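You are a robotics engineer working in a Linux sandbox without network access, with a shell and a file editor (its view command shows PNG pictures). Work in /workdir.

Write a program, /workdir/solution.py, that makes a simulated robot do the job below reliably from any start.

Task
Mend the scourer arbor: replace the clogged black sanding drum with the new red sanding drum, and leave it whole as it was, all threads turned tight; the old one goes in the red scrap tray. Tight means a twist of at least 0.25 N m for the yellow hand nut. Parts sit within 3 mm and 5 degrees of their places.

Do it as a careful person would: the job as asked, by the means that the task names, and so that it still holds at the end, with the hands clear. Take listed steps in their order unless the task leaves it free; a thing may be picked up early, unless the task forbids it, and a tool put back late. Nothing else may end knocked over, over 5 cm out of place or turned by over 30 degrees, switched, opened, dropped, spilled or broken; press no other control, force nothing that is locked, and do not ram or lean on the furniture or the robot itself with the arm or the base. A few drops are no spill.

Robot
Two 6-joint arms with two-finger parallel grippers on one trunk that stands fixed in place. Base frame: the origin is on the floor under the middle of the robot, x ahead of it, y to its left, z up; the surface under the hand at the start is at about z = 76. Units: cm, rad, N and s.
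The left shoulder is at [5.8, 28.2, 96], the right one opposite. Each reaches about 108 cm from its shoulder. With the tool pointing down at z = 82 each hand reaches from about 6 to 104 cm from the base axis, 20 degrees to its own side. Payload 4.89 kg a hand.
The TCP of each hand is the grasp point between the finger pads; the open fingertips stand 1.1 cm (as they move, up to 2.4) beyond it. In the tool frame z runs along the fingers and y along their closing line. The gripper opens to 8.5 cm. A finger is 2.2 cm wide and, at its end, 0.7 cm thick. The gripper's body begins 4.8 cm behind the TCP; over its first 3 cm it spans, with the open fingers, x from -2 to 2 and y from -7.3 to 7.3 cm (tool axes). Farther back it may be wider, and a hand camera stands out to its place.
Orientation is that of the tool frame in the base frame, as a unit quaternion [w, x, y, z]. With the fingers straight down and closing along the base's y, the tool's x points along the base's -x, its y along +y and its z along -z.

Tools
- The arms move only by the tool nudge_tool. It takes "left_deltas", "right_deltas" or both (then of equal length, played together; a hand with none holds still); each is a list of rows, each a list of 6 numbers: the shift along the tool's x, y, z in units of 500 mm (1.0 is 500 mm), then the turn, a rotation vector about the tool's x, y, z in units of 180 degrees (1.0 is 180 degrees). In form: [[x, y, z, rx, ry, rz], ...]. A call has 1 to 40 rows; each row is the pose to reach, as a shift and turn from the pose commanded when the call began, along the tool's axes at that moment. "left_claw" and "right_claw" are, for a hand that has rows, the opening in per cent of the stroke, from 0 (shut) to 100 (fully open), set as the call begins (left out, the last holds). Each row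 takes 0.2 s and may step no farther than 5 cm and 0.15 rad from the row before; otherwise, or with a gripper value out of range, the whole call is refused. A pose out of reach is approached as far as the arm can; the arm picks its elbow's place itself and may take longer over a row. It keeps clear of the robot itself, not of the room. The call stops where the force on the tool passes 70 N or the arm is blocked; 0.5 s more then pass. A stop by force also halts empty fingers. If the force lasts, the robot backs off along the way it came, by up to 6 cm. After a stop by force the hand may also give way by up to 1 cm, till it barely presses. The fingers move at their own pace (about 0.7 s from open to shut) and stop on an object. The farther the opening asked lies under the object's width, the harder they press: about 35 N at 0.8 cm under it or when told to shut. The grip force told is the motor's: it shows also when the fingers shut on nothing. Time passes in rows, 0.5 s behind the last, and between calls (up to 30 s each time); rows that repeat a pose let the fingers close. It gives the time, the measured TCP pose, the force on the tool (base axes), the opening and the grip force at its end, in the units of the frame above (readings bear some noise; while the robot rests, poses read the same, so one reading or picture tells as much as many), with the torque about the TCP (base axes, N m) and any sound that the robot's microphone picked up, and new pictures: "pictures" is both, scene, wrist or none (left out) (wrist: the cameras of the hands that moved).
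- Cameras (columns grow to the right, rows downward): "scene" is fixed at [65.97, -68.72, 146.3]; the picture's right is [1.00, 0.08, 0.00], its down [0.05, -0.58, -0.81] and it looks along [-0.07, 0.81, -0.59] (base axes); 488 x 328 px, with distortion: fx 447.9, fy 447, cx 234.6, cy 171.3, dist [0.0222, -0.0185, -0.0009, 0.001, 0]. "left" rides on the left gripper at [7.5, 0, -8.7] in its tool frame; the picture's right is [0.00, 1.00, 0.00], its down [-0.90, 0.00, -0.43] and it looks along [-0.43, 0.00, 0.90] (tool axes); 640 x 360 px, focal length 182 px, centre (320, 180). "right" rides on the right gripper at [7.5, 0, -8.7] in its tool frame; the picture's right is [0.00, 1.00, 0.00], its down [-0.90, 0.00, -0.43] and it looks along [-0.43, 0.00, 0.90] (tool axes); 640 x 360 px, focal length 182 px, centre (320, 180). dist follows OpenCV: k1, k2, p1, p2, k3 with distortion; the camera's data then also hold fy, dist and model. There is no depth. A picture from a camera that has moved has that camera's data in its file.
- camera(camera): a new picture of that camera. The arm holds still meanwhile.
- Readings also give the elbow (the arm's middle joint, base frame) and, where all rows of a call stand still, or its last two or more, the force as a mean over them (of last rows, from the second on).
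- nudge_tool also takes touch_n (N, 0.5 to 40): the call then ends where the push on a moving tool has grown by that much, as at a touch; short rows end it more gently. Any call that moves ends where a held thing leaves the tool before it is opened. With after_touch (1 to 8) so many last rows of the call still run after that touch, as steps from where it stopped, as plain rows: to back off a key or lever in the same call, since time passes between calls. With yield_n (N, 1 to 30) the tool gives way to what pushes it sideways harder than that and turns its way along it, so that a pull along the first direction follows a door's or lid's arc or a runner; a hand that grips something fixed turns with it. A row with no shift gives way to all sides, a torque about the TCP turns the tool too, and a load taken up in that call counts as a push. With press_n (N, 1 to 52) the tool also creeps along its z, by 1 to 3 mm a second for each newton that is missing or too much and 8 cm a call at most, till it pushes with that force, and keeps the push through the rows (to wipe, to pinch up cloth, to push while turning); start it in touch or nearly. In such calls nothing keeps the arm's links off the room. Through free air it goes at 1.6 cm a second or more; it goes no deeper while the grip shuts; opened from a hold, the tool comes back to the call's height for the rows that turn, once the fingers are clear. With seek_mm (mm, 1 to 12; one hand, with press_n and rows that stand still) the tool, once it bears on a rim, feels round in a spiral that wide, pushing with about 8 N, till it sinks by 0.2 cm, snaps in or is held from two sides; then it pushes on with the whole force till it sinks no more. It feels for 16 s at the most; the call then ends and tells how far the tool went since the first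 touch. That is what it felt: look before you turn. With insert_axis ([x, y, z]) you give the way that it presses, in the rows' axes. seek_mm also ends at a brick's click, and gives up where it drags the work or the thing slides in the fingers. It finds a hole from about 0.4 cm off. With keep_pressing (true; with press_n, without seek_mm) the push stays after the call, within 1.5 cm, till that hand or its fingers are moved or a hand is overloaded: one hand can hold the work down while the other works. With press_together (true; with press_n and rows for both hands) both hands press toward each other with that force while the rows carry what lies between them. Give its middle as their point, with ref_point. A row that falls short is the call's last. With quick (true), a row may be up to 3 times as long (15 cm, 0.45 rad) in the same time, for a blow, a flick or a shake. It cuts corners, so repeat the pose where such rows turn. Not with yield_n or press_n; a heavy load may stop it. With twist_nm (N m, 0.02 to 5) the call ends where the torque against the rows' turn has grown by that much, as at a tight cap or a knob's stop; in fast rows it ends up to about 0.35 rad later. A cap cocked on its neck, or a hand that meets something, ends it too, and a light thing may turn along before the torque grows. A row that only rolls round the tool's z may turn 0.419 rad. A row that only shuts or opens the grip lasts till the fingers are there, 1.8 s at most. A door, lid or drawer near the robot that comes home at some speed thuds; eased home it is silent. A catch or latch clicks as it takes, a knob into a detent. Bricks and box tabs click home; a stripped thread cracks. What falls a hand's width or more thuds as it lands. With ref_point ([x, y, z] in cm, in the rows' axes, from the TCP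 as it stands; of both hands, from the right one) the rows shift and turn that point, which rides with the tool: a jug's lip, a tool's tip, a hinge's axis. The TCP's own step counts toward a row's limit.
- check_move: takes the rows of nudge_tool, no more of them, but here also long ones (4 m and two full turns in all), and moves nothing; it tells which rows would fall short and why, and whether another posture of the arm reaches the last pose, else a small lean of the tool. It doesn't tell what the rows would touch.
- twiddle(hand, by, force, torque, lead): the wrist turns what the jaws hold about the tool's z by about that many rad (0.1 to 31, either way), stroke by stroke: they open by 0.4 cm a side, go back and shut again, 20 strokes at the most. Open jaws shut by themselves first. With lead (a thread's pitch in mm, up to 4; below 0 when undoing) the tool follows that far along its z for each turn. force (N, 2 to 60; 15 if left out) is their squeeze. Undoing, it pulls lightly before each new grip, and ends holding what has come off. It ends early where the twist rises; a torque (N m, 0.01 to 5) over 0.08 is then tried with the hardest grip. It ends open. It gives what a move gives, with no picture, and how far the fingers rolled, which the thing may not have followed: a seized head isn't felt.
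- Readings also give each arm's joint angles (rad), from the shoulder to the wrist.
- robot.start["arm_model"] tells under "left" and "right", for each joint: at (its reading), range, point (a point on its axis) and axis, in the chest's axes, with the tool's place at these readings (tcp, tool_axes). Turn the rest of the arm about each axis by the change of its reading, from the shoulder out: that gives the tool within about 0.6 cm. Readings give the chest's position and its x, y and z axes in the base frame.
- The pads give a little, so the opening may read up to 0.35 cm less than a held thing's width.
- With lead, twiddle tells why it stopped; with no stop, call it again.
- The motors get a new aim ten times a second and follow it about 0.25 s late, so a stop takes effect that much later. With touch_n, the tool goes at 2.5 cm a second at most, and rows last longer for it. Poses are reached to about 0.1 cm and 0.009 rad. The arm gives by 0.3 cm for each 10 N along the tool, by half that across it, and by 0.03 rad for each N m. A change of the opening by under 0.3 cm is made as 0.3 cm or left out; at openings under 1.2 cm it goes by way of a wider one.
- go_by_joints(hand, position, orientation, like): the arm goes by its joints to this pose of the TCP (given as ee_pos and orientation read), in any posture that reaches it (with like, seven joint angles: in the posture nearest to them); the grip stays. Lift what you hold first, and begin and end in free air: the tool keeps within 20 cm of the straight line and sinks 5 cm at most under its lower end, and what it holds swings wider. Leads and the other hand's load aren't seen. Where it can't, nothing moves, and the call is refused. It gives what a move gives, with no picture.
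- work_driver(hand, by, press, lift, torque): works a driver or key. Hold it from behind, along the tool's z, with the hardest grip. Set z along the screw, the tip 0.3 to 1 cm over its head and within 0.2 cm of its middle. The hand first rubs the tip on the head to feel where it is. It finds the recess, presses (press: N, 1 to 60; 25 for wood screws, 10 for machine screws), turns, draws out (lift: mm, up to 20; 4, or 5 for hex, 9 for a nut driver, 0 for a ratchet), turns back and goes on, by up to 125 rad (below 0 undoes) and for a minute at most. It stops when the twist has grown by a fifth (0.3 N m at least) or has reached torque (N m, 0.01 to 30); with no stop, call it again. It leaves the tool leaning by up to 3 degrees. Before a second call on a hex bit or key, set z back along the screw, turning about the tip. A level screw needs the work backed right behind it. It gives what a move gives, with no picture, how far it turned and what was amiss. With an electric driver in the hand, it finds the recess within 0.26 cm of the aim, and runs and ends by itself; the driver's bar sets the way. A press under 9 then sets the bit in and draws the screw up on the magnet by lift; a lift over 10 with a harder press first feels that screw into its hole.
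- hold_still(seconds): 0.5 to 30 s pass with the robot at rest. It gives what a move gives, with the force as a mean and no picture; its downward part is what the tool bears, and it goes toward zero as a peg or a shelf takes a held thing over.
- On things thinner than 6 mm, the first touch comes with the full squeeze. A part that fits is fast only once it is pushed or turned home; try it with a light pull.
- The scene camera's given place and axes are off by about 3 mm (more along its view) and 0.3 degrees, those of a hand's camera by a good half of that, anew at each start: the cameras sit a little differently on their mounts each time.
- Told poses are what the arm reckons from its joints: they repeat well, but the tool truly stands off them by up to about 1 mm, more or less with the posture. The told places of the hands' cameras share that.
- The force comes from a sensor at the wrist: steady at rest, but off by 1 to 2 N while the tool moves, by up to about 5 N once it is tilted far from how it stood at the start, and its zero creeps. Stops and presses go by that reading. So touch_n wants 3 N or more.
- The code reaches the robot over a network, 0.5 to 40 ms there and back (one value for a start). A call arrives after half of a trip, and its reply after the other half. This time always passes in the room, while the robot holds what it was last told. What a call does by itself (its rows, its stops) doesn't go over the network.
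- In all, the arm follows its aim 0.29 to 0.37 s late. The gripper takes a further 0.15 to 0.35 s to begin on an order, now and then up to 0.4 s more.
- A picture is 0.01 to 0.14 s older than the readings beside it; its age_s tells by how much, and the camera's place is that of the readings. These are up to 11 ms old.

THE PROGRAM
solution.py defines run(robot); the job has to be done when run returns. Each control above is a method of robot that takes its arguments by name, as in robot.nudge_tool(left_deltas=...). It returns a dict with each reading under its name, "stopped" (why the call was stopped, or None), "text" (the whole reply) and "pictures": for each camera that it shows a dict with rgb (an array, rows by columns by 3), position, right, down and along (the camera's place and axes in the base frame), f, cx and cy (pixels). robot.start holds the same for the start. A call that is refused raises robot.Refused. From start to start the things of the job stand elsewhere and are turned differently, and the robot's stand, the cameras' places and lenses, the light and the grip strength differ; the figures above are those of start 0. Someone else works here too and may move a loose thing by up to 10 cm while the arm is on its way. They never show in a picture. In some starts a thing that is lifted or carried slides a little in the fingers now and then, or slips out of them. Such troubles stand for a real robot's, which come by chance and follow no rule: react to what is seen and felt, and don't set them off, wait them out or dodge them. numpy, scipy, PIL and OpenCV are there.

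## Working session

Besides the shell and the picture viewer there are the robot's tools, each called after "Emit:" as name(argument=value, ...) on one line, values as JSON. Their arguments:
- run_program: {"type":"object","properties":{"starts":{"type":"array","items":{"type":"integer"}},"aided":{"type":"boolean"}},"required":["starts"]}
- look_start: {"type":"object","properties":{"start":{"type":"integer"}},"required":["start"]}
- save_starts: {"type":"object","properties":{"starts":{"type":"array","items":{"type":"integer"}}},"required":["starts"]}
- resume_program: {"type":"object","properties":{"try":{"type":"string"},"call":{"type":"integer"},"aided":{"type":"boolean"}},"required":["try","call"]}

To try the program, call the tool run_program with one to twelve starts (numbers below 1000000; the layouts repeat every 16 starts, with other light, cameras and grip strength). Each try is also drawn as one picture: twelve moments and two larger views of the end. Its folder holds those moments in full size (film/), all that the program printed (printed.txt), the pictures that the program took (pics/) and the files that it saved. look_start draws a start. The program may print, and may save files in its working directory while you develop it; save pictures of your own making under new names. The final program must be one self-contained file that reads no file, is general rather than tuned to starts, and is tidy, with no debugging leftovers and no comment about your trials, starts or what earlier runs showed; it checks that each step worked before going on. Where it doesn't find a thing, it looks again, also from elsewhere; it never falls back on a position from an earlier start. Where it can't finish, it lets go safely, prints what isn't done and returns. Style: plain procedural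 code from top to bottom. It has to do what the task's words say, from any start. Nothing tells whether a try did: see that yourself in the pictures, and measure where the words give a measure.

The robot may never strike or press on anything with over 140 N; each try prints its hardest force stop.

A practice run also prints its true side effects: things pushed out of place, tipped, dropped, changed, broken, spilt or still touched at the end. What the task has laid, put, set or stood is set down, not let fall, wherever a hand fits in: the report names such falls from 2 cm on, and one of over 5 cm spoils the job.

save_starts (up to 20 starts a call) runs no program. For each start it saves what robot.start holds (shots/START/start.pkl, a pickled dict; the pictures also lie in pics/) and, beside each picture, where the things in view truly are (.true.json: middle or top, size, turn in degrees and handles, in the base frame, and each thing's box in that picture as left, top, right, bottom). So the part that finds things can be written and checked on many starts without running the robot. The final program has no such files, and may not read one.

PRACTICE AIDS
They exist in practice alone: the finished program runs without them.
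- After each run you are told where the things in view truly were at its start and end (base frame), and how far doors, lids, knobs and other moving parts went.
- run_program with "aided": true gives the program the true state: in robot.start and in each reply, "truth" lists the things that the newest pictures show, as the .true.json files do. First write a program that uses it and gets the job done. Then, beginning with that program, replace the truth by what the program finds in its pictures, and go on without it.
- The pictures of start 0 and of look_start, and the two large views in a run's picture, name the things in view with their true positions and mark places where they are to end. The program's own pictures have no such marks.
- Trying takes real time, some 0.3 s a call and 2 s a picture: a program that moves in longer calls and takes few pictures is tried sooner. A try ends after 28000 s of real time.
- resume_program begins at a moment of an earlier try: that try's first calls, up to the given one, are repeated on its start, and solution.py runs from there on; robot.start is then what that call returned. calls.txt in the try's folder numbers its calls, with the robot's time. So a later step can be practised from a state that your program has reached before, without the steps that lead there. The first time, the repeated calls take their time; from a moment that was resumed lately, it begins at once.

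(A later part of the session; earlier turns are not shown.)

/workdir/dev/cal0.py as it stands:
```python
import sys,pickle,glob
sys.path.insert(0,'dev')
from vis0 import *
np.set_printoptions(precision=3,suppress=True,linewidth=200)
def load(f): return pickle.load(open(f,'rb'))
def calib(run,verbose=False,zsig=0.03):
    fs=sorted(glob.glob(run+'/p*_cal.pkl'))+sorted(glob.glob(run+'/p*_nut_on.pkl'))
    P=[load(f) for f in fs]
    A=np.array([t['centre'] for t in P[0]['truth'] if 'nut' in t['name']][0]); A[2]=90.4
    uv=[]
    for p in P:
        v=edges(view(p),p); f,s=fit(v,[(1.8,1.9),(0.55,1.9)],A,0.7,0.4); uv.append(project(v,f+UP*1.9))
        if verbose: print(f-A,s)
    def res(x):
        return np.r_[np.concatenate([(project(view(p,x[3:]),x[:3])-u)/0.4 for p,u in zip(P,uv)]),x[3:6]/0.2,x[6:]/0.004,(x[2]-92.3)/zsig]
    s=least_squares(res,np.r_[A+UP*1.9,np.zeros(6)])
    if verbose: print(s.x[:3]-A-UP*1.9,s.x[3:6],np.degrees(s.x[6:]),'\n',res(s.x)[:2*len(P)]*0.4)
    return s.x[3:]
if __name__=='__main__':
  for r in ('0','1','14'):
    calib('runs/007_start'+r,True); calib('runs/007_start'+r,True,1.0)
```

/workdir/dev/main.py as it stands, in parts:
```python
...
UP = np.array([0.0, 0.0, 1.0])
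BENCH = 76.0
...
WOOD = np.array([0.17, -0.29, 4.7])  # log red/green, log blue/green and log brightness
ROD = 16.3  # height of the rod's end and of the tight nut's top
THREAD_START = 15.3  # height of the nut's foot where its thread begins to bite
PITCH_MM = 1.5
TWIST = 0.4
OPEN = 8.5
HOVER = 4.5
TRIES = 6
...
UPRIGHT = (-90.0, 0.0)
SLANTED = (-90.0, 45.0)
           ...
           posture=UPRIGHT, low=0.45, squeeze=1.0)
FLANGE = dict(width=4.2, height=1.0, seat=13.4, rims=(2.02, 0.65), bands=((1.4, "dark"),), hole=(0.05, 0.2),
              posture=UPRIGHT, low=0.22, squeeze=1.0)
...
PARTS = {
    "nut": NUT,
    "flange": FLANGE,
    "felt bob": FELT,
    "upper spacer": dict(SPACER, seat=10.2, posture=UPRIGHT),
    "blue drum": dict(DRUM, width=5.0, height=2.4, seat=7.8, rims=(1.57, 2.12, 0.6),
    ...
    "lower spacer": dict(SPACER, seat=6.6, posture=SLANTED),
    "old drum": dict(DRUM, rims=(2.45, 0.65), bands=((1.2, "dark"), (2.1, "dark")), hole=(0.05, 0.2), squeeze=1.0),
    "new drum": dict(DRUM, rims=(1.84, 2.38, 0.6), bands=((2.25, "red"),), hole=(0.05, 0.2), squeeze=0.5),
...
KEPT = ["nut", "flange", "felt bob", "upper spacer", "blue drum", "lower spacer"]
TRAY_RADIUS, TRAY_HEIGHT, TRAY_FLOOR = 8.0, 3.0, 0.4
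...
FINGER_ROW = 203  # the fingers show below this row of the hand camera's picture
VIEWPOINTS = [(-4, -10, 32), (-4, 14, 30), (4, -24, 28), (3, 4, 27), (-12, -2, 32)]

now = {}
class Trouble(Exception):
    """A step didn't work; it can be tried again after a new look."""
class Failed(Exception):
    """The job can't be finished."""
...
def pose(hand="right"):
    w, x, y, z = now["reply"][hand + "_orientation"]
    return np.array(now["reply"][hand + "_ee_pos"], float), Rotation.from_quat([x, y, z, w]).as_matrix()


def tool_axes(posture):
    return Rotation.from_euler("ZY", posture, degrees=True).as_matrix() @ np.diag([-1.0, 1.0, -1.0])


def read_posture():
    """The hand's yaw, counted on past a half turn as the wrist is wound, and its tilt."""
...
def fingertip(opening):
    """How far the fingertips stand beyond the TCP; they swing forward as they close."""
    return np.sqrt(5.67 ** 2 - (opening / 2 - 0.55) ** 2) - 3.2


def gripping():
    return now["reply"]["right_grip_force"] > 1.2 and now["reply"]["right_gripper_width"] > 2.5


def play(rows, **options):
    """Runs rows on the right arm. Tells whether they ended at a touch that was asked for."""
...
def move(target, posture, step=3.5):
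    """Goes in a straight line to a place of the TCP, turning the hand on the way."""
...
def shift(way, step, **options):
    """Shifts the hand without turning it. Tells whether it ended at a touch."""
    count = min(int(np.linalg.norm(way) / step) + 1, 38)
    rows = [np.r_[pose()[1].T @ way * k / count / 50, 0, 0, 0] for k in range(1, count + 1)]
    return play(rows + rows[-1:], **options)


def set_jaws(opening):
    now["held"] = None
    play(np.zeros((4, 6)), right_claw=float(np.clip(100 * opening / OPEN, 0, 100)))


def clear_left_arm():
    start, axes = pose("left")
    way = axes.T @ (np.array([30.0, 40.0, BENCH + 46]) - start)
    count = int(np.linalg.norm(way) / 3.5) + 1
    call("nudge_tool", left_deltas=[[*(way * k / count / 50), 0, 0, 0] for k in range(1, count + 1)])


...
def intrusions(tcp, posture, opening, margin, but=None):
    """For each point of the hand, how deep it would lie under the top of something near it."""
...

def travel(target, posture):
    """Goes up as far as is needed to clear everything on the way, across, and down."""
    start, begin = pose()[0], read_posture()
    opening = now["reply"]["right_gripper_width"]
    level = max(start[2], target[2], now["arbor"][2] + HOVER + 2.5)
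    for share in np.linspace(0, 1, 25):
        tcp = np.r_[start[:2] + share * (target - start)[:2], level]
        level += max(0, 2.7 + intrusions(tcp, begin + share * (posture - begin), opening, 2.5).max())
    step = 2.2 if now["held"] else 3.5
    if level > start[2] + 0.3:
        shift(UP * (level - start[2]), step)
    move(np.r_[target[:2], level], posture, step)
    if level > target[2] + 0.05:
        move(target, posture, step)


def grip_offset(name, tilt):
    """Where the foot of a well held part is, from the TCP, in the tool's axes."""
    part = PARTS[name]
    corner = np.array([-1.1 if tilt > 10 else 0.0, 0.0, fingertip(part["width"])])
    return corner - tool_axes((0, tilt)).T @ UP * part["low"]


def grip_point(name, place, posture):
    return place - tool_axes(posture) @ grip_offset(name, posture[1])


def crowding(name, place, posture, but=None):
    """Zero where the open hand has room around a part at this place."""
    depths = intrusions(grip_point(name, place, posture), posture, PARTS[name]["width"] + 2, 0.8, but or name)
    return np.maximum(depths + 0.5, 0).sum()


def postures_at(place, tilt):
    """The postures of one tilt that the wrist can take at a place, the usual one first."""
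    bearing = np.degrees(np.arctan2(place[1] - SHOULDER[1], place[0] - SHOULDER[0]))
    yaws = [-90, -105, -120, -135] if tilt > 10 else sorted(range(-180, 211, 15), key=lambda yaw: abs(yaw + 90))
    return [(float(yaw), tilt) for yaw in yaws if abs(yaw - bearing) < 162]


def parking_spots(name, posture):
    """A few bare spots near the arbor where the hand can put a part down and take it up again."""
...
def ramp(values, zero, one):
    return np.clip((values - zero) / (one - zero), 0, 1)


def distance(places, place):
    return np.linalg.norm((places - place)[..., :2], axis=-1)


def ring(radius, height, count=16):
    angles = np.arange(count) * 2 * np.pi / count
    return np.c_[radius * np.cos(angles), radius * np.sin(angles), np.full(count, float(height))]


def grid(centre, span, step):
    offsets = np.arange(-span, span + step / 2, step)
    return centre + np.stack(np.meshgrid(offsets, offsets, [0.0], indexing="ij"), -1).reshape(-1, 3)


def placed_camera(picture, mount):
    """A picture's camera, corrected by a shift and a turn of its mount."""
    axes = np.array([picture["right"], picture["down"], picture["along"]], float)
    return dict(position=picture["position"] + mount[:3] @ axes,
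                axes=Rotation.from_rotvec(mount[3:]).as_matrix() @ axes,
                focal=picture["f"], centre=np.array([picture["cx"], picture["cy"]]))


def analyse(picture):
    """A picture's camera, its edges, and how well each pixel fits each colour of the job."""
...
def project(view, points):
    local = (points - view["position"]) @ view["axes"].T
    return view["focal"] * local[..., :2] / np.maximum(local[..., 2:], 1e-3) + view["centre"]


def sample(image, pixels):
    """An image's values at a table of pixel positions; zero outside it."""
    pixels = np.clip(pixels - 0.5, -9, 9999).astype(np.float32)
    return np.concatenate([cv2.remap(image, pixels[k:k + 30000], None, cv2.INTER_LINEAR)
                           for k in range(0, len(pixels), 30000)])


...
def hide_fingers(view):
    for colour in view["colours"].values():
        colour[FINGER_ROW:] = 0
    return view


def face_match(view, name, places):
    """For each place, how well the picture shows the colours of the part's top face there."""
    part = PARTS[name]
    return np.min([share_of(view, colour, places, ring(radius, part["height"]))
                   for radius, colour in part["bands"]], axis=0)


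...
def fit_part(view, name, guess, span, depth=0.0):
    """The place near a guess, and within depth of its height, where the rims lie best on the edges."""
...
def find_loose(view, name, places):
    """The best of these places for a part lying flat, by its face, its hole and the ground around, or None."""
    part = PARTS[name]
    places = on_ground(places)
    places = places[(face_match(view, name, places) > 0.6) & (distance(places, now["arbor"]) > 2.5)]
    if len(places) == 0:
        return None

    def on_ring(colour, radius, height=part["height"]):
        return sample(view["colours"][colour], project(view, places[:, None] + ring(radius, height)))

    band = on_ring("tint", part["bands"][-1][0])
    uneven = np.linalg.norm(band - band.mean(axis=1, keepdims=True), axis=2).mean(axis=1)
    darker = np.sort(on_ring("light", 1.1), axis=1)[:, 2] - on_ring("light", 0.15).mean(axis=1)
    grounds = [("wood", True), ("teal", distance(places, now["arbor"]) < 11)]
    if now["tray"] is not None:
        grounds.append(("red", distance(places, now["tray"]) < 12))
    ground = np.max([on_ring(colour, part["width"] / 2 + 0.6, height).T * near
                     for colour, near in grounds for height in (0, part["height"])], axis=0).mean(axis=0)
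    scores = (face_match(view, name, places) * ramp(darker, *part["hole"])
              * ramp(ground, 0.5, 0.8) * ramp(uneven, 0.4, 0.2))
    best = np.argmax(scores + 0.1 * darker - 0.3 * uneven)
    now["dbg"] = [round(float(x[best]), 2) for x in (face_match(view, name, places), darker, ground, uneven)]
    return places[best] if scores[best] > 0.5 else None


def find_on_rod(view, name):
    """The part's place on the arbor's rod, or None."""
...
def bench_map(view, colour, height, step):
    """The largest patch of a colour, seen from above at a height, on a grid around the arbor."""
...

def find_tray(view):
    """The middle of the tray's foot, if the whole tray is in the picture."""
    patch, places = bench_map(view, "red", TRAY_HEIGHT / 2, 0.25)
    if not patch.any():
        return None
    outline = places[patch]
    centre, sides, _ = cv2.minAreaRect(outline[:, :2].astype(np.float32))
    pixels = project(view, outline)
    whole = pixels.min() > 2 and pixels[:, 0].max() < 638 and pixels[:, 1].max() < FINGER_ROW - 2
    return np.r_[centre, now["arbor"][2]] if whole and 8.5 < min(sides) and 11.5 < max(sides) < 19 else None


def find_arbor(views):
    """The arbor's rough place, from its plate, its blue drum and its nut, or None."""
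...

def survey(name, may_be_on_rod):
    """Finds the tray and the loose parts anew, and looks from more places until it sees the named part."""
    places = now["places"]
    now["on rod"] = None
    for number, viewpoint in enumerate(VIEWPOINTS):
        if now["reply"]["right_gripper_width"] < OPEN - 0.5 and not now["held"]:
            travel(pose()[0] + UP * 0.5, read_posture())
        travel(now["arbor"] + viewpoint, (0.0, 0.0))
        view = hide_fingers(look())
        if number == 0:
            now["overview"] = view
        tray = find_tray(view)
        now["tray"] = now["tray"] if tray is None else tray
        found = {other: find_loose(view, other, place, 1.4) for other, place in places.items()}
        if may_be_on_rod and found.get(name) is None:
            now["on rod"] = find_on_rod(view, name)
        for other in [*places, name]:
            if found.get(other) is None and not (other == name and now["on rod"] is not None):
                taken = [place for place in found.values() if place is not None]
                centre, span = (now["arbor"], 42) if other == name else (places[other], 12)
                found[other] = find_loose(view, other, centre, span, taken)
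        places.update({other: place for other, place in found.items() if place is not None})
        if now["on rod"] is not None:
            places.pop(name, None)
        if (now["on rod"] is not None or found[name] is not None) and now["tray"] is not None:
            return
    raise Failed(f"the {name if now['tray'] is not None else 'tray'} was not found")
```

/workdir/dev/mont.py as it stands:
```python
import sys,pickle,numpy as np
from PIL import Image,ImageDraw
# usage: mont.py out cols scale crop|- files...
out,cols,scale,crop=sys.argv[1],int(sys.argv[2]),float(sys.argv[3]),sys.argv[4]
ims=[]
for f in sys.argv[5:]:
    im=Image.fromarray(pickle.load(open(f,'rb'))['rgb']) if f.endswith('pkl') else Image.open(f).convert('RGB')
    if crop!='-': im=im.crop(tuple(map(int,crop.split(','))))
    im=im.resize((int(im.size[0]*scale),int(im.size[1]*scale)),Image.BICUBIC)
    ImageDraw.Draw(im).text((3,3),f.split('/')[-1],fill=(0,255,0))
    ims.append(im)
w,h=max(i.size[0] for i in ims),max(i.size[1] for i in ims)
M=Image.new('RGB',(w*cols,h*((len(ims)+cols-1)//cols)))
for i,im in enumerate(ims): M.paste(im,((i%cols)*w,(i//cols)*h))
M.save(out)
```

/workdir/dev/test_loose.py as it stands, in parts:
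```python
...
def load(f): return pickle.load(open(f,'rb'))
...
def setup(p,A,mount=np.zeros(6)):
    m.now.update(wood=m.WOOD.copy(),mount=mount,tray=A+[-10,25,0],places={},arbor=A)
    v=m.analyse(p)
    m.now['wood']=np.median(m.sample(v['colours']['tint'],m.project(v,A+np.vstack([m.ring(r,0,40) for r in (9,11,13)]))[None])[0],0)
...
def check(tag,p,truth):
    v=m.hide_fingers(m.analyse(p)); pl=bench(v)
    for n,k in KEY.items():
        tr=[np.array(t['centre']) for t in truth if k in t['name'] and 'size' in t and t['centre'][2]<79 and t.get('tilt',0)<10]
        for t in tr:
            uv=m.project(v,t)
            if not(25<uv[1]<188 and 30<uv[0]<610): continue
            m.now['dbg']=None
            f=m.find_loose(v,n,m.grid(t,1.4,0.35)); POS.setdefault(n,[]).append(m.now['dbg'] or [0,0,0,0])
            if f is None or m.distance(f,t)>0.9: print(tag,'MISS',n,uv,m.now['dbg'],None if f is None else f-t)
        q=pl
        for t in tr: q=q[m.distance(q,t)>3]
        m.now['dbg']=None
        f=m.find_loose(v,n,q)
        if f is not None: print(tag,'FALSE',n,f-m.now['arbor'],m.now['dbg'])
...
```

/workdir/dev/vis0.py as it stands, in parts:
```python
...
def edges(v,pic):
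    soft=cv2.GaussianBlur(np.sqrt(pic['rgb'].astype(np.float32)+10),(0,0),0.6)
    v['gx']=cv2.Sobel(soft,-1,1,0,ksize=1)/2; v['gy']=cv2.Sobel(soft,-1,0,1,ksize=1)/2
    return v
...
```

```bash
cd /workdir && python - <<'E'
s=open('dev/main.py').read()
s=s.replace('''    band = on_ring("tint", part["bands"][-1][0])
    uneven = np.linalg.norm(band - band.mean(axis=1, keepdims=True), axis=2).mean(axis=1)
''','''    band = on_ring("tint", part["bands"][-1][0])
    own = band.mean(axis=1, keepdims=True)
    uneven = np.linalg.norm(band - own, axis=2).mean(axis=1)
    outline = ramp(np.linalg.norm(on_ring("tint", part["width"] / 2 + 0.6) - own, axis=2), 0.08, 0.2).mean(axis=1)
''')
s=s.replace('''ramp(darker, *part["hole"])
              * ramp(ground''','''ramp(darker, *part["hole"]) * ramp(outline, 0.55, 0.85)
              * ramp(ground''')
s=s.replace("darker, ground, uneven)]","darker, outline, ground, uneven)]")
s=s.replace('bands=((1.4, "dark"),), hole=(0.05, 0.2)','bands=((1.4, "dark"),), hole=(-0.5, -0.2)').replace('(2.1, "dark")), hole=(0.05, 0.2)','(2.1, "dark")), hole=(-0.5, -0.2)')
open('dev/main.py','w').write(s)
E
sed -i 's/or \[0,0,0,0\]/or [0,0,0,0,0]/' dev/test_loose.py; python dev/test_loose.py | tail -40
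```

```text
start0/p068_overview.pkl FALSE blue drum [-11.  -31.3   0. ] [0.86, 1.86, 1.0, 1.0, 0.16]
start0/p051_red_look.pkl FALSE flange [-10.3  24.    0.4] [1.0, -0.11, 0.96, 0.67, 0.12]
start0/p051_red_look.pkl FALSE old drum [-9.95 21.9   0.4 ] [0.86, -0.16, 1.0, 0.79, 0.26]
start0/p058_sp1_look.pkl FALSE flange [-10.65  24.35   0.4 ] [1.0, -0.06, 0.92, 0.68, 0.09]
start0/p058_sp1_look.pkl FALSE old drum [-9.6  21.55  0.4 ] [0.94, -0.09, 0.98, 0.85, 0.21]
start0/p064_blue_look.pkl FALSE flange [-10.3   24.35   0.4 ] [1.0, 0.03, 0.97, 0.68, 0.11]
start0/p064_blue_look.pkl FALSE old drum [-10.3   21.55   0.4 ] [0.93, -0.1, 1.0, 0.81, 0.23]
start0/p069_blue_look.pkl MISS upper spacer [377.96  30.47] [1.0, 0.15, 0.81, 0.63, 0.08] None
start0/p072_blue_look.pkl MISS upper spacer [379.65  30.37] [0.98, 0.13, 0.96, 0.72, 0.15] None
start0/p085_felt_look.pkl FALSE old drum [-18.7    4.75   0.  ] [1.0, -0.15, 0.88, 0.69, 0.14]
start1/p051_red_look.pkl FALSE flange [-9.95 24.    0.4 ] [0.93, -0.15, 0.94, 0.68, 0.17]
start1/p051_red_look.pkl FALSE old drum [-10.3  21.9   0.4] [0.83, -0.14, 0.97, 0.81, 0.27]
start1/p054_red_look.pkl FALSE flange [-9.95 24.    0.4 ] [0.96, -0.1, 0.94, 0.68, 0.17]
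start1/p054_red_look.pkl FALSE old drum [-10.3  21.9   0.4] [0.91, -0.12, 1.0, 0.81, 0.25]
start1/p057_red_look.pkl FALSE flange [-9.95 24.    0.4 ] [0.92, -0.19, 0.94, 0.69, 0.17]
start1/p057_red_look.pkl FALSE old drum [-10.3  21.9   0.4] [0.88, -0.19, 1.0, 0.81, 0.25]
start1/p060_red_look.pkl FALSE flange [-10.3   24.35   0.4 ] [0.98, -0.05, 0.98, 0.67, 0.11]
start1/p060_red_look.pkl FALSE old drum [-10.3  21.9   0.4] [0.9, -0.07, 1.0, 0.81, 0.25]
start14/p051_red_look.pkl FALSE flange [-9.25 24.    0.4 ] [0.98, -0.19, 0.89, 0.67, 0.17]
start14/p051_red_look.pkl MISS upper spacer [339.03  84.79] [0.61, -0.08, 0.85, 0.66, 0.13] None
start14/p051_red_look.pkl MISS old drum [280.82  33.01] [0.94, -0.17, 1.0, 1.0, 0.13] [ 0.35 -1.05 -1.5 ]
start14/p051_red_look.pkl FALSE old drum [-9.6 21.9  0.4] [0.83, -0.15, 0.99, 0.78, 0.23]
start14/p056_red_look.pkl FALSE flange [-9.25 24.    0.4 ] [0.97, -0.17, 0.91, 0.68, 0.18]
start14/p056_red_look.pkl FALSE old drum [-9.25 21.9   0.4 ] [0.9, -0.17, 0.99, 0.76, 0.23]
start14/p063_sp1_look.pkl FALSE flange [-9.95 24.35  0.4 ] [1.0, -0.07, 0.97, 0.68, 0.11]
start14/p063_sp1_look.pkl FALSE old drum [-9.95 21.9   0.4 ] [0.93, -0.12, 0.97, 0.81, 0.24]
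start14/p069_blue_look.pkl FALSE flange [-9.95 23.65  0.4 ] [0.94, -0.08, 0.94, 0.68, 0.14]
start14/p069_blue_look.pkl FALSE old drum [-9.95 21.9   0.4 ] [0.87, -0.16, 0.96, 0.81, 0.26]
start14/p083_felt_look.pkl FALSE old drum [-18.35   3.7    0.  ] [1.0, -0.08, 0.85, 0.69, 0.14]
new drum 38 [0.8  0.7  0.98 0.9  0.08] [0.84 0.76 1.   1.   0.09] [0.99 1.37 1.   1.   0.13] [1.   2.29 1.   1.   0.22]
nut 26 [1.   0.65 1.   0.94 0.02] [1.   0.89 1.   0.98 0.03] [1.   1.08 1.   1.   0.04] [1.   2.45 1.   1.   0.07]
flange 22 [ 0.99 -0.07  1.    0.94  0.02] [ 0.99 -0.02  1.    1.    0.04] [1.   0.78 1.   1.   0.06] [1.   2.18 1.   1.   0.08]
upper spacer 24 [ 0.61 -0.08  0.81  0.63  0.01] [0.99 0.22 0.97 0.74 0.01] [1.   1.02 1.   1.   0.05] [1.   2.61 1.   1.   0.23]
blue drum 5 [0.99 0.85 1.   1.   0.08] [0.99 1.11 1.   1.   0.08] [1.   1.64 1.   1.   0.09] [1.   1.83 1.   1.   0.21]
old drum 11 [ 0.87 -0.17  0.98  0.81  0.09] [0.93 0.03 1.   0.83 0.11] [0.96 0.71 1.   1.   0.12] [1.   2.04 1.   1.   0.16]
felt bob 16 [1.   0.76 1.   0.95 0.02] [1.   0.79 1.   0.95 0.02] [1.   1.02 1.   1.   0.03] [1.   2.35 1.   1.   0.04]
```

```bash
cd /workdir && python - <<'E'
s=open('dev/main.py').read()
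s=s.replace('''    now["dbg"] = [round(float(x[best]), 2) for x in (face_match(view, name, places), darker, outline, ground, uneven)]
''','')
a=s.index('def travel'); b=s.index('def grip_offset')
s=s[:a]+'''def travel(target, posture):
    """Goes up as far as is needed to clear everything on the way, across, and down."""
    start, begin = pose()[0], read_posture()
    opening = now["reply"]["right_gripper_width"]
    level = now["arbor"][2] + HOVER + 2
    for share in np.linspace(0, 1, 25):
        tcp = np.r_[start[:2] + share * (target - start)[:2], level]
        level += max(0, 2.7 + intrusions(tcp, begin + share * (posture - begin), opening, 2.0).max())
    step = 2.2 if now["held"] else 3.5
    if level > start[2] + 0.3:
        shift(UP * (level - start[2]), step)
    if level > target[2] + 0.3:
        move(np.r_[target[:2], level], posture, step)
    move(target, posture, step)


'''+s[b:]
a=s.index('def survey')
s=s[:a]+'''# ---------------------------------------------------------------- measuring the arbor and the bench

def locate_arbor():
    """Finds the arbor roughly, confirms it from above, and takes the bench's colour from that picture."""
    guess = find_arbor([analyse(picture) for picture in now["robot"].start["pictures"].values()])
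    stands = itertools.cycle([(55, -15), (45, 5), (68, -5), (40, -25), (60, 15)])
    for _ in range(8):
        move(np.r_[next(stands), BENCH + 34] if guess is None else guess + VIEWPOINTS[0], (0, 0))
        view = hide_fingers(look())
        earlier, guess = guess, find_arbor([view])
        if earlier is not None and guess is not None and distance(guess, earlier) < 5:
            around = np.vstack([ring(radius, 0, 40) for radius in (9, 11, 13)])
            now["wood"] = np.median(sample(view["colours"]["tint"], project(view, guess + around[None]))[0], axis=0)
            now["arbor"] = guess
            return
    raise Failed("the arbor was not found")


def sight_nut(target, posture, span):
    """Looks at the tight nut from a pose. Gives the picture and the nut's place by that picture."""
    for aside in (0, 0.6, -0.6):
        move(target + (aside, aside, abs(aside)), posture)
        view = look()
        places = grid(now["arbor"] + UP * PARTS["nut"]["seat"], span, 0.15)
        match = face_match(view, "nut", places)
        nut = fit_part(view, "nut", places[match >= 0.9 * match.max()].mean(axis=0), 0.6, 0.4 * span)
        if nut is not None:
            return view, nut
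    raise Failed("the nut was not seen on the arbor")


def measure_arbor():
    """Feels the nut's height, and sights it from several sides to learn how the camera sits on the hand."""
    seat = UP * PARTS["nut"]["seat"]
    for height, span in ((27, 4), (23, 1.5)):
        now["arbor"] = sight_nut(now["arbor"] + UP * height, (0, 0), span)[1] - seat
    sights = [sight_nut(now["arbor"] + UP * 20.8, (yaw, 0), 1) for yaw in (80, 0, -90)]
    set_jaws(1.6)
    if not shift(-UP * 3.5, 0.12, touch_n=3):
        raise Failed("the nut was not felt")
    now["arbor"][2] = pose()[0][2] - fingertip(1.6) - ROD
    shift(UP * 3, 1.5)
    set_jaws(OPEN)
    for posture in (SLANTED, UPRIGHT):
        for height in (3.5, 0.3):
            sights.append(sight_nut(grip_point("nut", now["arbor"] + seat + UP * height, posture), posture, 1))
        shift(UP * 3.5, 2)
    top = UP * PARTS["nut"]["height"]
    pixels = [project(view, nut + top) for view, nut in sights]

    def misfits(unknown):
        centre, mount = unknown[:3], unknown[3:]
        errors = [project(placed_camera(view["picture"], mount), centre + top) - pixel
                  for (view, _), pixel in zip(sights, pixels)]
        return np.r_[np.ravel(errors) / 0.4, mount[:3] / 0.2, mount[3:] / 0.004,
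                     (centre - now["arbor"] - seat)[2] / 0.04]

    solved = least_squares(misfits, np.r_[now["arbor"] + seat, np.zeros(6)], loss="soft_l1", f_scale=2).x
    now["mount"] = solved[3:]
    now["arbor"][:2] = solved[:2]
    for posture, (view, _) in ((SLANTED, sights[-3]), (UPRIGHT, sights[-1])):
        nut = fit_part(analyse(view["picture"]), "nut", now["arbor"] + seat, 0.5)
        if nut is None:
            raise Failed("the views of the nut don't agree")
        now["rod"][posture] = nut - seat


def map_bench():
    """Notes where the bench is seen to be free of tall things, and how far each place lies from its edges."""
    move(now["arbor"] + VIEWPOINTS[0], (0, 0))
    bench = bench_map(hide_fingers(look()), "wood", 0, 1.0)[0]
    now["free"] = np.maximum.accumulate(bench[::-1], axis=0)[::-1]
    now["inland"] = ndimage.distance_transform_edt(bench)


def on_bench(view):
    """The places of a fine grid that the picture shows to lie on the bench."""
    bench, places = bench_map(view, "wood", 0, 0.35)
    near = ndimage.distance_transform_edt(~bench) * 0.35 < 2
    return places[near if now["tray"] is None else near | (distance(places, now["tray"]) < 5)]


def survey(name):
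    """Finds the tray and the loose parts anew, and looks from more places until it sees the named part."""
    places = now["places"]
    now["on rod"] = None
    for number, viewpoint in enumerate(VIEWPOINTS):
        travel(now["arbor"] + viewpoint, (0, 0))
        if now["reply"]["right_gripper_width"] < OPEN - 0.5:
            set_jaws(OPEN)
        view = hide_fingers(look())
        if number == 0:
            now["overview"] = view
        tray = find_tray(view)
        now["tray"] = now["tray"] if tray is None else tray
        found = {other: find_loose(view, other, grid(place, 1.4, 0.35)) for other, place in places.items()}
        if found.get(name) is None:
            now["on rod"] = find_on_rod(view, name)
        if now["on rod"] is None:
            found.setdefault(name, None)
        else:
            found.pop(name, None)
            places.pop(name, None)
        for other in [other for other, place in found.items() if place is None]:
            spots = on_bench(view)
            for place in found.values():
                spots = spots if place is None else spots[distance(spots, place) > 3.2]
            found[other] = find_loose(view, other, spots if other == name else spots[distance(spots, places[other]) < 13])
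        places.update({other: place for other, place in found.items() if place is not None})
        if (now["on rod"] is not None or found[name] is not None) and now["tray"] is not None:
            return
    raise Failed(f"the {name if now['tray'] is not None else 'tray'} was not found")


# ---------------------------------------------------------------- handling a part

def held_place():
    tcp, axes = pose()
    return tcp + axes @ now["offset"]


def close_on(name, place):
    part = PARTS[name]
    for _ in range(2):
        set_jaws(part["width"] - part["squeeze"])
        if gripping() and now["reply"]["right_gripper_width"] < part["width"] + 0.4:
            tcp, axes = pose()
            now["held"], now["offset"] = name, axes.T @ (place - tcp) * (1, 0, 1)
            now["places"].pop(name, None)
            return
    set_jaws(part["width"] + 1.5)
    raise Trouble("the fingers did not close on it")


def see_grip():
    """Sees where the held part sits between the fingers. Tells whether it was seen."""
    view, expected = look(), held_place()
    seen = fit_part(view, now["held"], expected, 1.2, 1.6)
    if seen is None:
        return False
    if abs(seen[2] - expected[2]) < 0.4:
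        sight = seen + UP * PARTS[now["held"]]["height"] - view["position"]
        seen = seen + sight * (expected[2] - seen[2]) / sight[2]
    tcp, axes = pose()
    now["offset"] = axes.T @ (seen - tcp)
    return True


def feel_down(way, step=0.12, force=3.5):
    """Lowers the hand by way or until it touches. Tells whether it touched."""
    return way > 0.02 and shift(-UP * way, step, touch_n=force)


def pick(name, tilts):
    """Takes a part off the bench, with the first of the tilts that has room. Gives the posture."""
    place = now["places"][name]
    postures = [posture for tilt in tilts for posture in postures_at(place, tilt)]
    costs = [crowding(name, place, posture) for posture in postures]
    posture = postures[np.argmin([cost + 1000 * (cost > 0 and tilt > 0) for cost, (_, tilt) in zip(costs, postures)])]
    travel(grip_point(name, place, posture) + UP * HOVER, posture)
    set_jaws(PARTS[name]["width"] + 2)
    view = look()
    place = find_loose(view, name, grid(place, 2, 0.2))
    place = None if place is None else fit_part(view, name, place, 0.6)
    if place is None:
        raise Trouble("it is not where it was seen")
    target = grip_point(name, place, posture)
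    move(target + UP * (HOVER - 1), posture)
    if feel_down(pose()[0][2] - target[2], 0.35, 5):
        raise Trouble("the fingers met something on the way down")
    close_on(name, place)
    shift(UP * 1.5, 0.5)
    if not see_grip() or np.linalg.norm(now["offset"] - grip_offset(name, posture[1])) > 0.6:
        raise Trouble("it sits badly in the fingers")
    return posture


def set_down(place, posture, play_room):
    """Lowers the held part onto a place and lets go. Keeps hold and tells so if it meets anything else."""
    name = now["held"]
    travel(place + UP * HOVER - tool_axes(posture) @ now["offset"], posture)
    seen = see_grip()
    touched = feel_down(held_place()[2] - place[2] - 0.8, 0.4) or feel_down(1.6)
    if not touched or held_place()[2] - place[2] > (0.8 if seen else 2.0):
        shift(UP * 3, 1)
        return False
    now["places"][name] = np.r_[held_place()[:2], place[2]]
    set_jaws(PARTS[name]["width"] + play_room)
    shift(UP * HOVER, 1.5)
    return True


def park():
    name = now["held"]
    posture = (-90.0, 45.0 * (read_posture()[1] > 20))
    for spot in parking_spots(name, posture):
        if set_down(spot, posture, 1.6):
            return
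    raise Failed(f"no place was found to put the {name} down")


def scrap():
    """Sets the held drum into the tray, after a last look at the tray from close by."""
    tilt = 45.0 * (read_posture()[1] > 20)
    travel(now["tray"] + (0, -12, ROD + 5), (-90, tilt))
    tray = find_tray(look(), HELD_ROW)
    now["tray"] = now["tray"] if tray is None else tray
    place = now["tray"] + UP * TRAY_FLOOR
    posture = min(postures_at(place, tilt), key=lambda posture: crowding("old drum", place, posture, "tray"))
    if tilt > 0 and crowding("old drum", place, posture, "tray") > 0:
        park()
    elif not set_down(place, posture, 0.8):
        raise Trouble("it did not come to rest on the tray's floor")


def grip_on_rod(name):
    part = PARTS[name]
    posture, rod = part["posture"], now["rod"][part["posture"]]
    height = now["on rod"][2] - rod[2]
    place = rod + UP * (part["seat"] if height < part["seat"] + 0.5 else height)
    target = grip_point(name, place, posture)
    travel(grip_point(name, rod + UP * (ROD + 2), posture), posture)
    set_jaws(part["width"] + 2)
    if feel_down(pose()[0][2] - target[2] - 0.6, 0.5, 5) or feel_down(pose()[0][2] - target[2], 0.15, 5):
        if pose()[0][2] > target[2] + 0.25:
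            raise Trouble("the fingers met something on the way down")
    close_on(name, place)


def lift_off_rod():
    """Draws the held part up off the rod. Tells whether it came free."""
    way = now["arbor"][2] + ROD + 1 - held_place()[2]
    return way < 0 or not shift(UP * way, 0.45, touch_n=12)


def aim_at_rod(name):
    """Brings the held part's hole over the end of the rod."""
    posture = PARTS[name]["posture"]
    over = now["rod"][posture] + UP * (ROD + 0.7)
    travel(over + UP * 2 - tool_axes(posture) @ now["offset"], posture)
    for _ in range(4):
        if not see_grip():
            raise Trouble("it is not seen between the fingers")
        miss = over - held_place()
        if np.linalg.norm(miss[:2]) < 0.04 and abs(miss[2]) < 0.5:
            return
        shift(miss, 1)


def thread_on(name):
    """Lowers the held part along the rod until it rests, feeling for the hole where it catches."""
    part = PARTS[name]
    rest = THREAD_START if name == "nut" else part["seat"]
    for _ in range(4):
        for height, step in ((max(ROD - 3, rest + 0.7), 0.13), (rest + 0.7, 0.4), (rest - 0.6, 0.12)):
            if feel_down(held_place()[2] - now["arbor"][2] - height, step):
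                break
        see_grip()
        if held_place()[2] - now["arbor"][2] < rest + 0.35:
            return
        play(np.zeros((3, 6)), press_n=6, seek_mm=4, insert_axis=[float(v) for v in pose()[1].T @ -UP])
        see_grip()
    raise Trouble("it does not slide down the rod")


def unscrew():
    for _ in range(5):
        if call("twiddle", hand="right", by=-31, lead=-PITCH_MM, force=30)["stopped"]:
            break
    close_on("nut", now["rod"][UPRIGHT] + UP * THREAD_START)


def tighten():
    """Screws the nut down, then turns it on by hair's breadths and notes the twist that it bears."""
    now["held"] = None
    for _ in range(5):
        if call("twiddle", hand="right", by=31, lead=PITCH_MM, force=30, torque=TWIST)["stopped"]:
            break
    close_on("nut", now["rod"][UPRIGHT] + UP * PARTS["nut"]["seat"])
    slack = now["reply"]["right_wrist_torque"][2]
    for _ in range(40):
        play([[0, 0, 0, 0, 0, 0.005 / np.pi]] * 2)
        now["twist"] = now["reply"]["right_wrist_torque"][2] - slack
        if now["twist"] > 0.33:
            return


def let_go():
    """Puts down whatever is still held, as safely as can be, and lifts the hand."""
    for _ in range(3):
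        name, now["held"] = now["held"], None
        try:
            call("hold_still", seconds=1.5)
            if name and gripping():
                now["held"] = name
                if distance(held_place(), now["arbor"]) > 2 or lift_off_rod():
                    park()
                else:
                    feel_down(ROD, 0.4)
                    set_jaws(PARTS[name]["width"] + 1.6)
            shift(UP * 3, 1)
            return
        except Trouble:
            continue


# ---------------------------------------------------------------- the job

def take_off(name):
    if now["on rod"] is None:
        pick(name, [0.0])
    else:
        grip_on_rod(name)
        if name == "nut":
            unscrew()
        if not lift_off_rod():
            raise Trouble("it binds on the rod")
    if name == "old drum":
        scrap()
    else:
        park()


def is_off(name):
    if name not in now["places"]:
        return False
    return name != "old drum" or distance(now["places"][name], now["tray"]) < 3.5


def put_on(name):
    part = PARTS[name]
    if now["on rod"] is not None:
        grip_on_rod(name)
    elif pick(name, [part["posture"][1], 0.0])[1] == part["posture"][1]:
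        aim_at_rod(name)
    else:
        park()
        return
    thread_on(name)
    if name == "nut":
        tighten()
    set_jaws(part["width"] + 1.6)


def is_on(name):
    if now["on rod"] is None or now["on rod"][2] - now["arbor"][2] > PARTS[name]["seat"] + 0.5:
        return False
    return name != "nut" or now["twist"] > 0.3


def work_on(name, action, is_done):
    """Repeats an action on a part, each time after a new look, until a look shows it done."""
    for _ in range(TRIES):
        survey(name)
        if is_done(name):
            return
        try:
            action(name)
        except Trouble as trouble:
            print(f"The {name}: {trouble}. Looking again.")
            let_go()
    survey(name)
    if not is_done(name):
        raise Failed(f"the {name} could not be brought to its place")


def run(robot):
    now.clear()
    now.update(robot=robot, reply=robot.start, wood=WOOD, mount=np.zeros(6), rod={}, places={},
               tray=None, held=None, twist=0.0)
    steps = [(f"take off the {name}", name, take_off, is_off) for name in KEPT]
    steps.append(("put the old drum in the tray", "old drum", take_off, is_off))
    steps += [(f"fit the {name}", name, put_on, is_on) for name in ["new drum"] + KEPT[::-1]]
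    steps.append(("see that the old drum is in the tray", "old drum", take_off, is_off))
    try:
        clear_left_arm()
        locate_arbor()
        measure_arbor()
        map_bench()
        survey("new drum")
        while steps:
            work_on(*steps[0][1:])
            steps.pop(0)
        print(f"Done: the arbor is whole, its nut bears {now['twist']:.2f} N m, and the old drum is in the tray.")
    except (Failed, Trouble, robot.Refused) as reason:
        print(f"Stopped: {reason}. Not done: {'; '.join(step[0] for step in steps)}.")
        try:
            let_go()
        except (Failed, robot.Refused) as reason:
            print(f"The hand could not let go: {reason}.")
'''
s=s.replace('''def find_tray(view):
    """The middle of the tray's foot, if the whole tray is in the picture."""''','''def find_tray(view, last_row=FINGER_ROW):
    """The middle of the tray's foot, if the whole tray shows above a row of the picture."""''').replace("pixels[:, 1].max() < FINGER_ROW - 2","pixels[:, 1].max() < last_row - 2")
s=s.replace('''VIEWPOINTS =''','''HELD_ROW = 172  # and a held drum below this one
VIEWPOINTS =''',1)
open('dev/main.py','w').write(s)
E
cat > dev/tail.py <<'E'


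# ---- development only: tracing
import functools as _ft, os as _os
np.set_printoptions(precision=2, suppress=True, linewidth=200)
_log = open("trace.txt", "w")
_count = [0]
def _say(*a):
    print(f"{now['reply']['t']:6.0f}", *a, file=_log, flush=True)
def _rel(x):
    if isinstance(x, np.ndarray) and x.shape == (3,) and "arbor" in now and x[2] > 50: return x - now["arbor"]
    return x
def _short(x):
    if isinstance(x, dict): return "view"
    if isinstance(x, np.ndarray) and x.size > 6: return f"<{len(x)}>"
    if isinstance(x, (tuple, list)): return "(" + " ".join(_short(y) for y in x) + ")"
    if isinstance(x, float): return f"{x:.2f}"
    return str(_rel(x)) if not callable(x) else x.__name__
def _wrap(name, enter=False):
    f = globals()[name]
    @_ft.wraps(f)
    def g(*a, **k):
        if enter: _say("==", name, _short(a))
        r = f(*a, **k)
        if not enter: _say("  ", name, _short(a), "->", _short(r))
        return r
    globals()[name] = g
for _n in "fit_part find_on_rod parking_spots feel_down".split(): _wrap(_n)
for _n in "take_off put_on pick set_down scrap grip_on_rod aim_at_rod thread_on unscrew tighten let_go lift_off_rod".split(): _wrap(_n, True)
_call, _look, _survey, _measure, _see = call, look, survey, measure_arbor, see_grip
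def call(control, **k):
    r = _call(control, **k)
    heard = [l for l in r["text"].split("\n") if l.startswith("heard")]
    if r["stopped"] or heard or control == "twiddle" or "press_n" in k or "right_claw" in k or (k.get("right_deltas") and len(k["right_deltas"]) == 2 and k["right_deltas"][0][:5] == [0] * 5):
        _say("   call", control, [x for x in k if "deltas" not in x], _rel(pose()[0]), "F", r.get("right_mean force", r["right_ft_force"]), "Tz", r["right_wrist_torque"][2], "w", r["right_gripper_width"], "g", r["right_grip_force"], (r["stopped"] or "")[:130], heard or "", r.get("fingers rolled", ""))
    return r
def look():
    import pickle
    r = now["robot"].camera(camera="right")
    p = r["pictures"]["right"]
    _count[0] += 1
    d = dict(p, truth=r.get("truth"), now={k: v for k, v in now.items() if k not in ("robot", "reply", "overview")}, tcp=pose())
    pickle.dump(d, open(f"p{_count[0]:03d}.pkl", "wb"))
    now["truth"] = r.get("truth")
    _say("   look", _count[0])
    return analyse(p)
def _true(name):
    key = {"upper spacer": "spacer", "lower spacer": "spacer", "old drum": "black", "new drum": "new red", "blue drum": "blue", "felt bob": "felt"}.get(name, name)
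    return [(np.array(t["centre"]) - UP * PARTS[name]["height"] / 2 - now["arbor"], t.get("tilt")) for t in now["truth"] or [] if key in t["name"] and "size" in t]
def survey(name):
    try: _survey(name)
    finally: _say("survey", name, "rod", _rel(now["on rod"]), "tray", _rel(now["tray"]), {k: tuple(np.round(_rel(v)[:2], 1).tolist()) for k, v in now["places"].items()}, _true(name) or "")
def measure_arbor():
    _measure()
    _say("arbor", now["arbor"], "mount", now["mount"] * [1, 1, 1, 57, 57, 57], {k: v - now["arbor"] for k, v in now["rod"].items()}, "wood", now["wood"])
def see_grip():
    r = _see()
    _say("   grip", r, "off-nominal", pose()[1] @ (now["offset"] - grip_offset(now["held"], 45 * (read_posture()[1] > 20))), "at", _rel(held_place()), _true(now["held"]) or "")
    return r
E
cat dev/main.py dev/tail.py > solution.py; python -c "import ast;ast.parse(open('solution.py').read())"; wc dev/main.py; python -m pyflakes dev/main.py 2>&1 | head
```

```text
  817  4488 35767 dev/main.py
python3.13: No module named pyflakes
```

```bash
cd /workdir && grep -c "" dev/main.py; grep -n "^def " dev/main.py | awk -F'[ (]' '{print $2}' | sort | uniq -d; cat > dev/test_hand.py <<'E'
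import sys,pickle,glob,json,time
sys.path.insert(0,'dev')
import main as m, numpy as np, cv2
from cal0 import calib
from test_loose import setup,load
from scipy.spatial.transform import Rotation as Rot
NM={'nut':'nut','flange':'flange','felt':'felt bob','sp2':'upper spacer','sp1':'lower spacer','blue':'blue drum','red':'new drum','black':'old drum'}
KEY={'nut':'nut','flange':'flange','felt':'felt','sp2':'spacer','sp1':'spacer','blue':'blue','black':'black','red':'new red'}
for r in ('0','14','1'):
    fs=sorted(glob.glob(f'runs/007_start{r}/p*.pkl'))
    p=load(fs[0]); A=np.r_[[t for t in p['truth'] if 'nut' in t['name']][0]['centre'][:2],76]
    setup(p,A,calib(f'runs/007_start{r}'))
    for f in fs:
        w=f.split('/')[-1][:-4].split('_')
        if len(w)<3 or w[2] not in('up','over','aim','stuck','in','hover'): continue
        p=load(f); n=NM[w[1]]; st=p['state']
        q=st['right_orientation']; R=Rot.from_quat(q[1:]+q[:1]).as_matrix(); tcp=np.array(st['right_ee_pos'])
        exp=tcp+R@m.grip_offset(n,m.PARTS[n]['posture'][1])
        if w[2]=='hover': exp[2]=76
        c=[np.array(t['centre'])-m.UP*m.PARTS[n]['height']/2 for t in p['truth'] if KEY[w[1]] in t['name'] and 'size' in t]
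        if not c: continue
        c=min(c,key=lambda c:np.linalg.norm(c-exp))
        v=m.analyse(p); t=time.time()
        s=m.fit_part(v,n,exp,1.2,1.6)
        if s is None: print(f[9:],'NONE',c-exp, m.face_match(v,n,c[None]))
        elif abs((s-c)[2])>0.2 or np.linalg.norm(c-exp)>0.35: print(f[9:],'err',s-c,'true off',c-exp,round(time.time()-t,2))
E
python dev/test_hand.py
```

```text
817
start0/p015_flange_up.pkl err [-0.07  0.19  0.28] true off [ 0.07  0.04 -0.02] 0.12
start0/p016_flange_over.pkl err [0.01 0.07 0.21] true off [-0.04  0.04 -0.03] 0.12
start0/p021_felt_up.pkl err [ 0.01 -0.22 -0.21] true off [-0.01 -0.05 -0.05] 0.13
start0/p039_sp1_up.pkl err [-0.08 -0.24 -0.58] true off [ 0.06  0.03 -0.16] 0.11
start0/p040_sp1_over.pkl err [-0.07 -0.13 -0.51] true off [ 0.02  0.09 -0.14] 0.12
start0/p045_black_up.pkl err [-0.05 -0.26  0.28] true off [ 0.02 -0.02 -0.19] 0.12
start0/p046_black_over.pkl err [-0.01 -0.15 -0.25] true off [-0.04 -0.03 -0.11] 0.13
start0/p061_sp1_aim.pkl err [-0.02 -0.25  0.32] true off [ 0.   -0.03  0.03] 0.12
start0/p062_sp1_in.pkl NONE [ 0.02 -0.03 -0.02] [0.26]
start0/p075_blue_aim.pkl err [-0.04 -0.05 -0.54] true off [ 0.03  0.05 -0.04] 0.26
start0/p086_felt_hover.pkl err [-0.07  0.05  0.35] true off [ 0.02 -0.02  0.  ] 0.12
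start0/p098_nut_hover.pkl err [-0.04  0.06  0.27] true off [-0.04  0.04 -0.05] 0.12
start14/p021_felt_up.pkl err [ 0.07 -0.16 -0.27] true off [ 0.05  0.01 -0.05] 0.13
start14/p033_blue_up.pkl err [ 0.01 -0.16  0.39] true off [ 0.06 -0.04 -0.04] 0.29
start14/p039_sp1_up.pkl NONE [ 0.1  -0.02  0.04] [0.39]
start14/p040_sp1_over.pkl err [ 0.02  0.06 -0.79] true off [0.07 0.03 0.01] 0.17
start14/p059_red_aim.pkl err [ 0.05  0.   -0.34] true off [ 0.04  0.06 -0.06] 0.29
start14/p064_sp1_hover.pkl err [ 0.06 -0.04 -0.46] true off [0.   0.05 0.  ] 0.16
start14/p066_sp1_aim.pkl err [ 0.05  0.12 -0.77] true off [ 0.06 -0.1   0.01] 0.16
start14/p067_sp1_in.pkl NONE [ 0.02 -0.08  0.  ] [0.27]
start14/p070_blue_hover.pkl err [ 0.05  0.01 -0.28] true off [ 0.   -0.03  0.  ] 0.25
start14/p072_blue_aim.pkl err [ 0.1   0.03 -0.75] true off [0.   0.09 0.02] 0.26
start14/p073_blue_stuck.pkl err [ 0.11  0.08 -0.23] true off [ 0.02 -0.02 -0.03] 0.25
start14/p086_felt_aim.pkl err [ 0.06 -0.13 -0.29] true off [ 0.01 -0.02 -0.07] 0.12
start14/p087_felt_stuck.pkl err [ 0.03 -0.09 -0.32] true off [ 0.07 -0.01  0.  ] 0.12
start14/p088_felt_in.pkl err [ 0.05 -0.2  -0.32] true off [0.03 0.   0.28] 0.12
start14/p094_flange_in.pkl err [ 0.1  -0.11 -0.22] true off [-0.01 -0.04  0.13] 0.11
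start14/p099_nut_aim.pkl err [ 0.08 -0.05 -0.22] true off [ 0.04 -0.03  0.09] 0.16
start1/p015_flange_up.pkl err [-0.09  0.21  0.23] true off [-0.02 -0.02 -0.01] 0.11
start1/p021_felt_up.pkl err [-0.11 -0.24 -0.24] true off [ 0.02 -0.01 -0.08] 0.15
start1/p022_felt_over.pkl err [-0.14 -0.18 -0.28] true off [ 0.03 -0.09 -0.08] 0.16
start1/p040_sp1_over.pkl err [-0.16  0.01 -0.65] true off [ 0.05 -0.01  0.07] 0.14
start1/p045_black_up.pkl err [-0.1  -0.11  0.22] true off [-0.   -0.06 -0.19] 0.12
start1/p046_black_over.pkl err [-0.14 -0.01 -0.28] true off [ 0.02 -0.04 -0.13] 0.17
start1/p052_red_hover.pkl err [-0.13 -0.06  0.22] true off [0.07 0.02 0.  ] 0.28
start1/p055_red_hover.pkl err [-0.06 -0.04  0.22] true off [ 0.01 -0.02  0.  ] 0.23
start1/p058_red_hover.pkl NONE [-44.97  66.7  -74.7 ] [0.48]
start1/p061_red_hover.pkl NONE [-44.93  66.69 -74.7 ] [0.47]
```

```bash
cd /workdir && python dev/mont.py pics/m.png 6 3 270,170,370,280 runs/007_start0/p0{39,40,61,62,75,76}*.pkl runs/007_start14/p0{39,40,66,67,72,33}*.pkl runs/007_start14/p0{54,59,60,45,86,87}*.pkl; ls runs/007_start14/p0{54,59,60}*
```

```text
runs/007_start14/p054_red_lost.pkl
runs/007_start14/p059_red_aim.pkl
runs/007_start14/p060_red_stuck.pkl
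```

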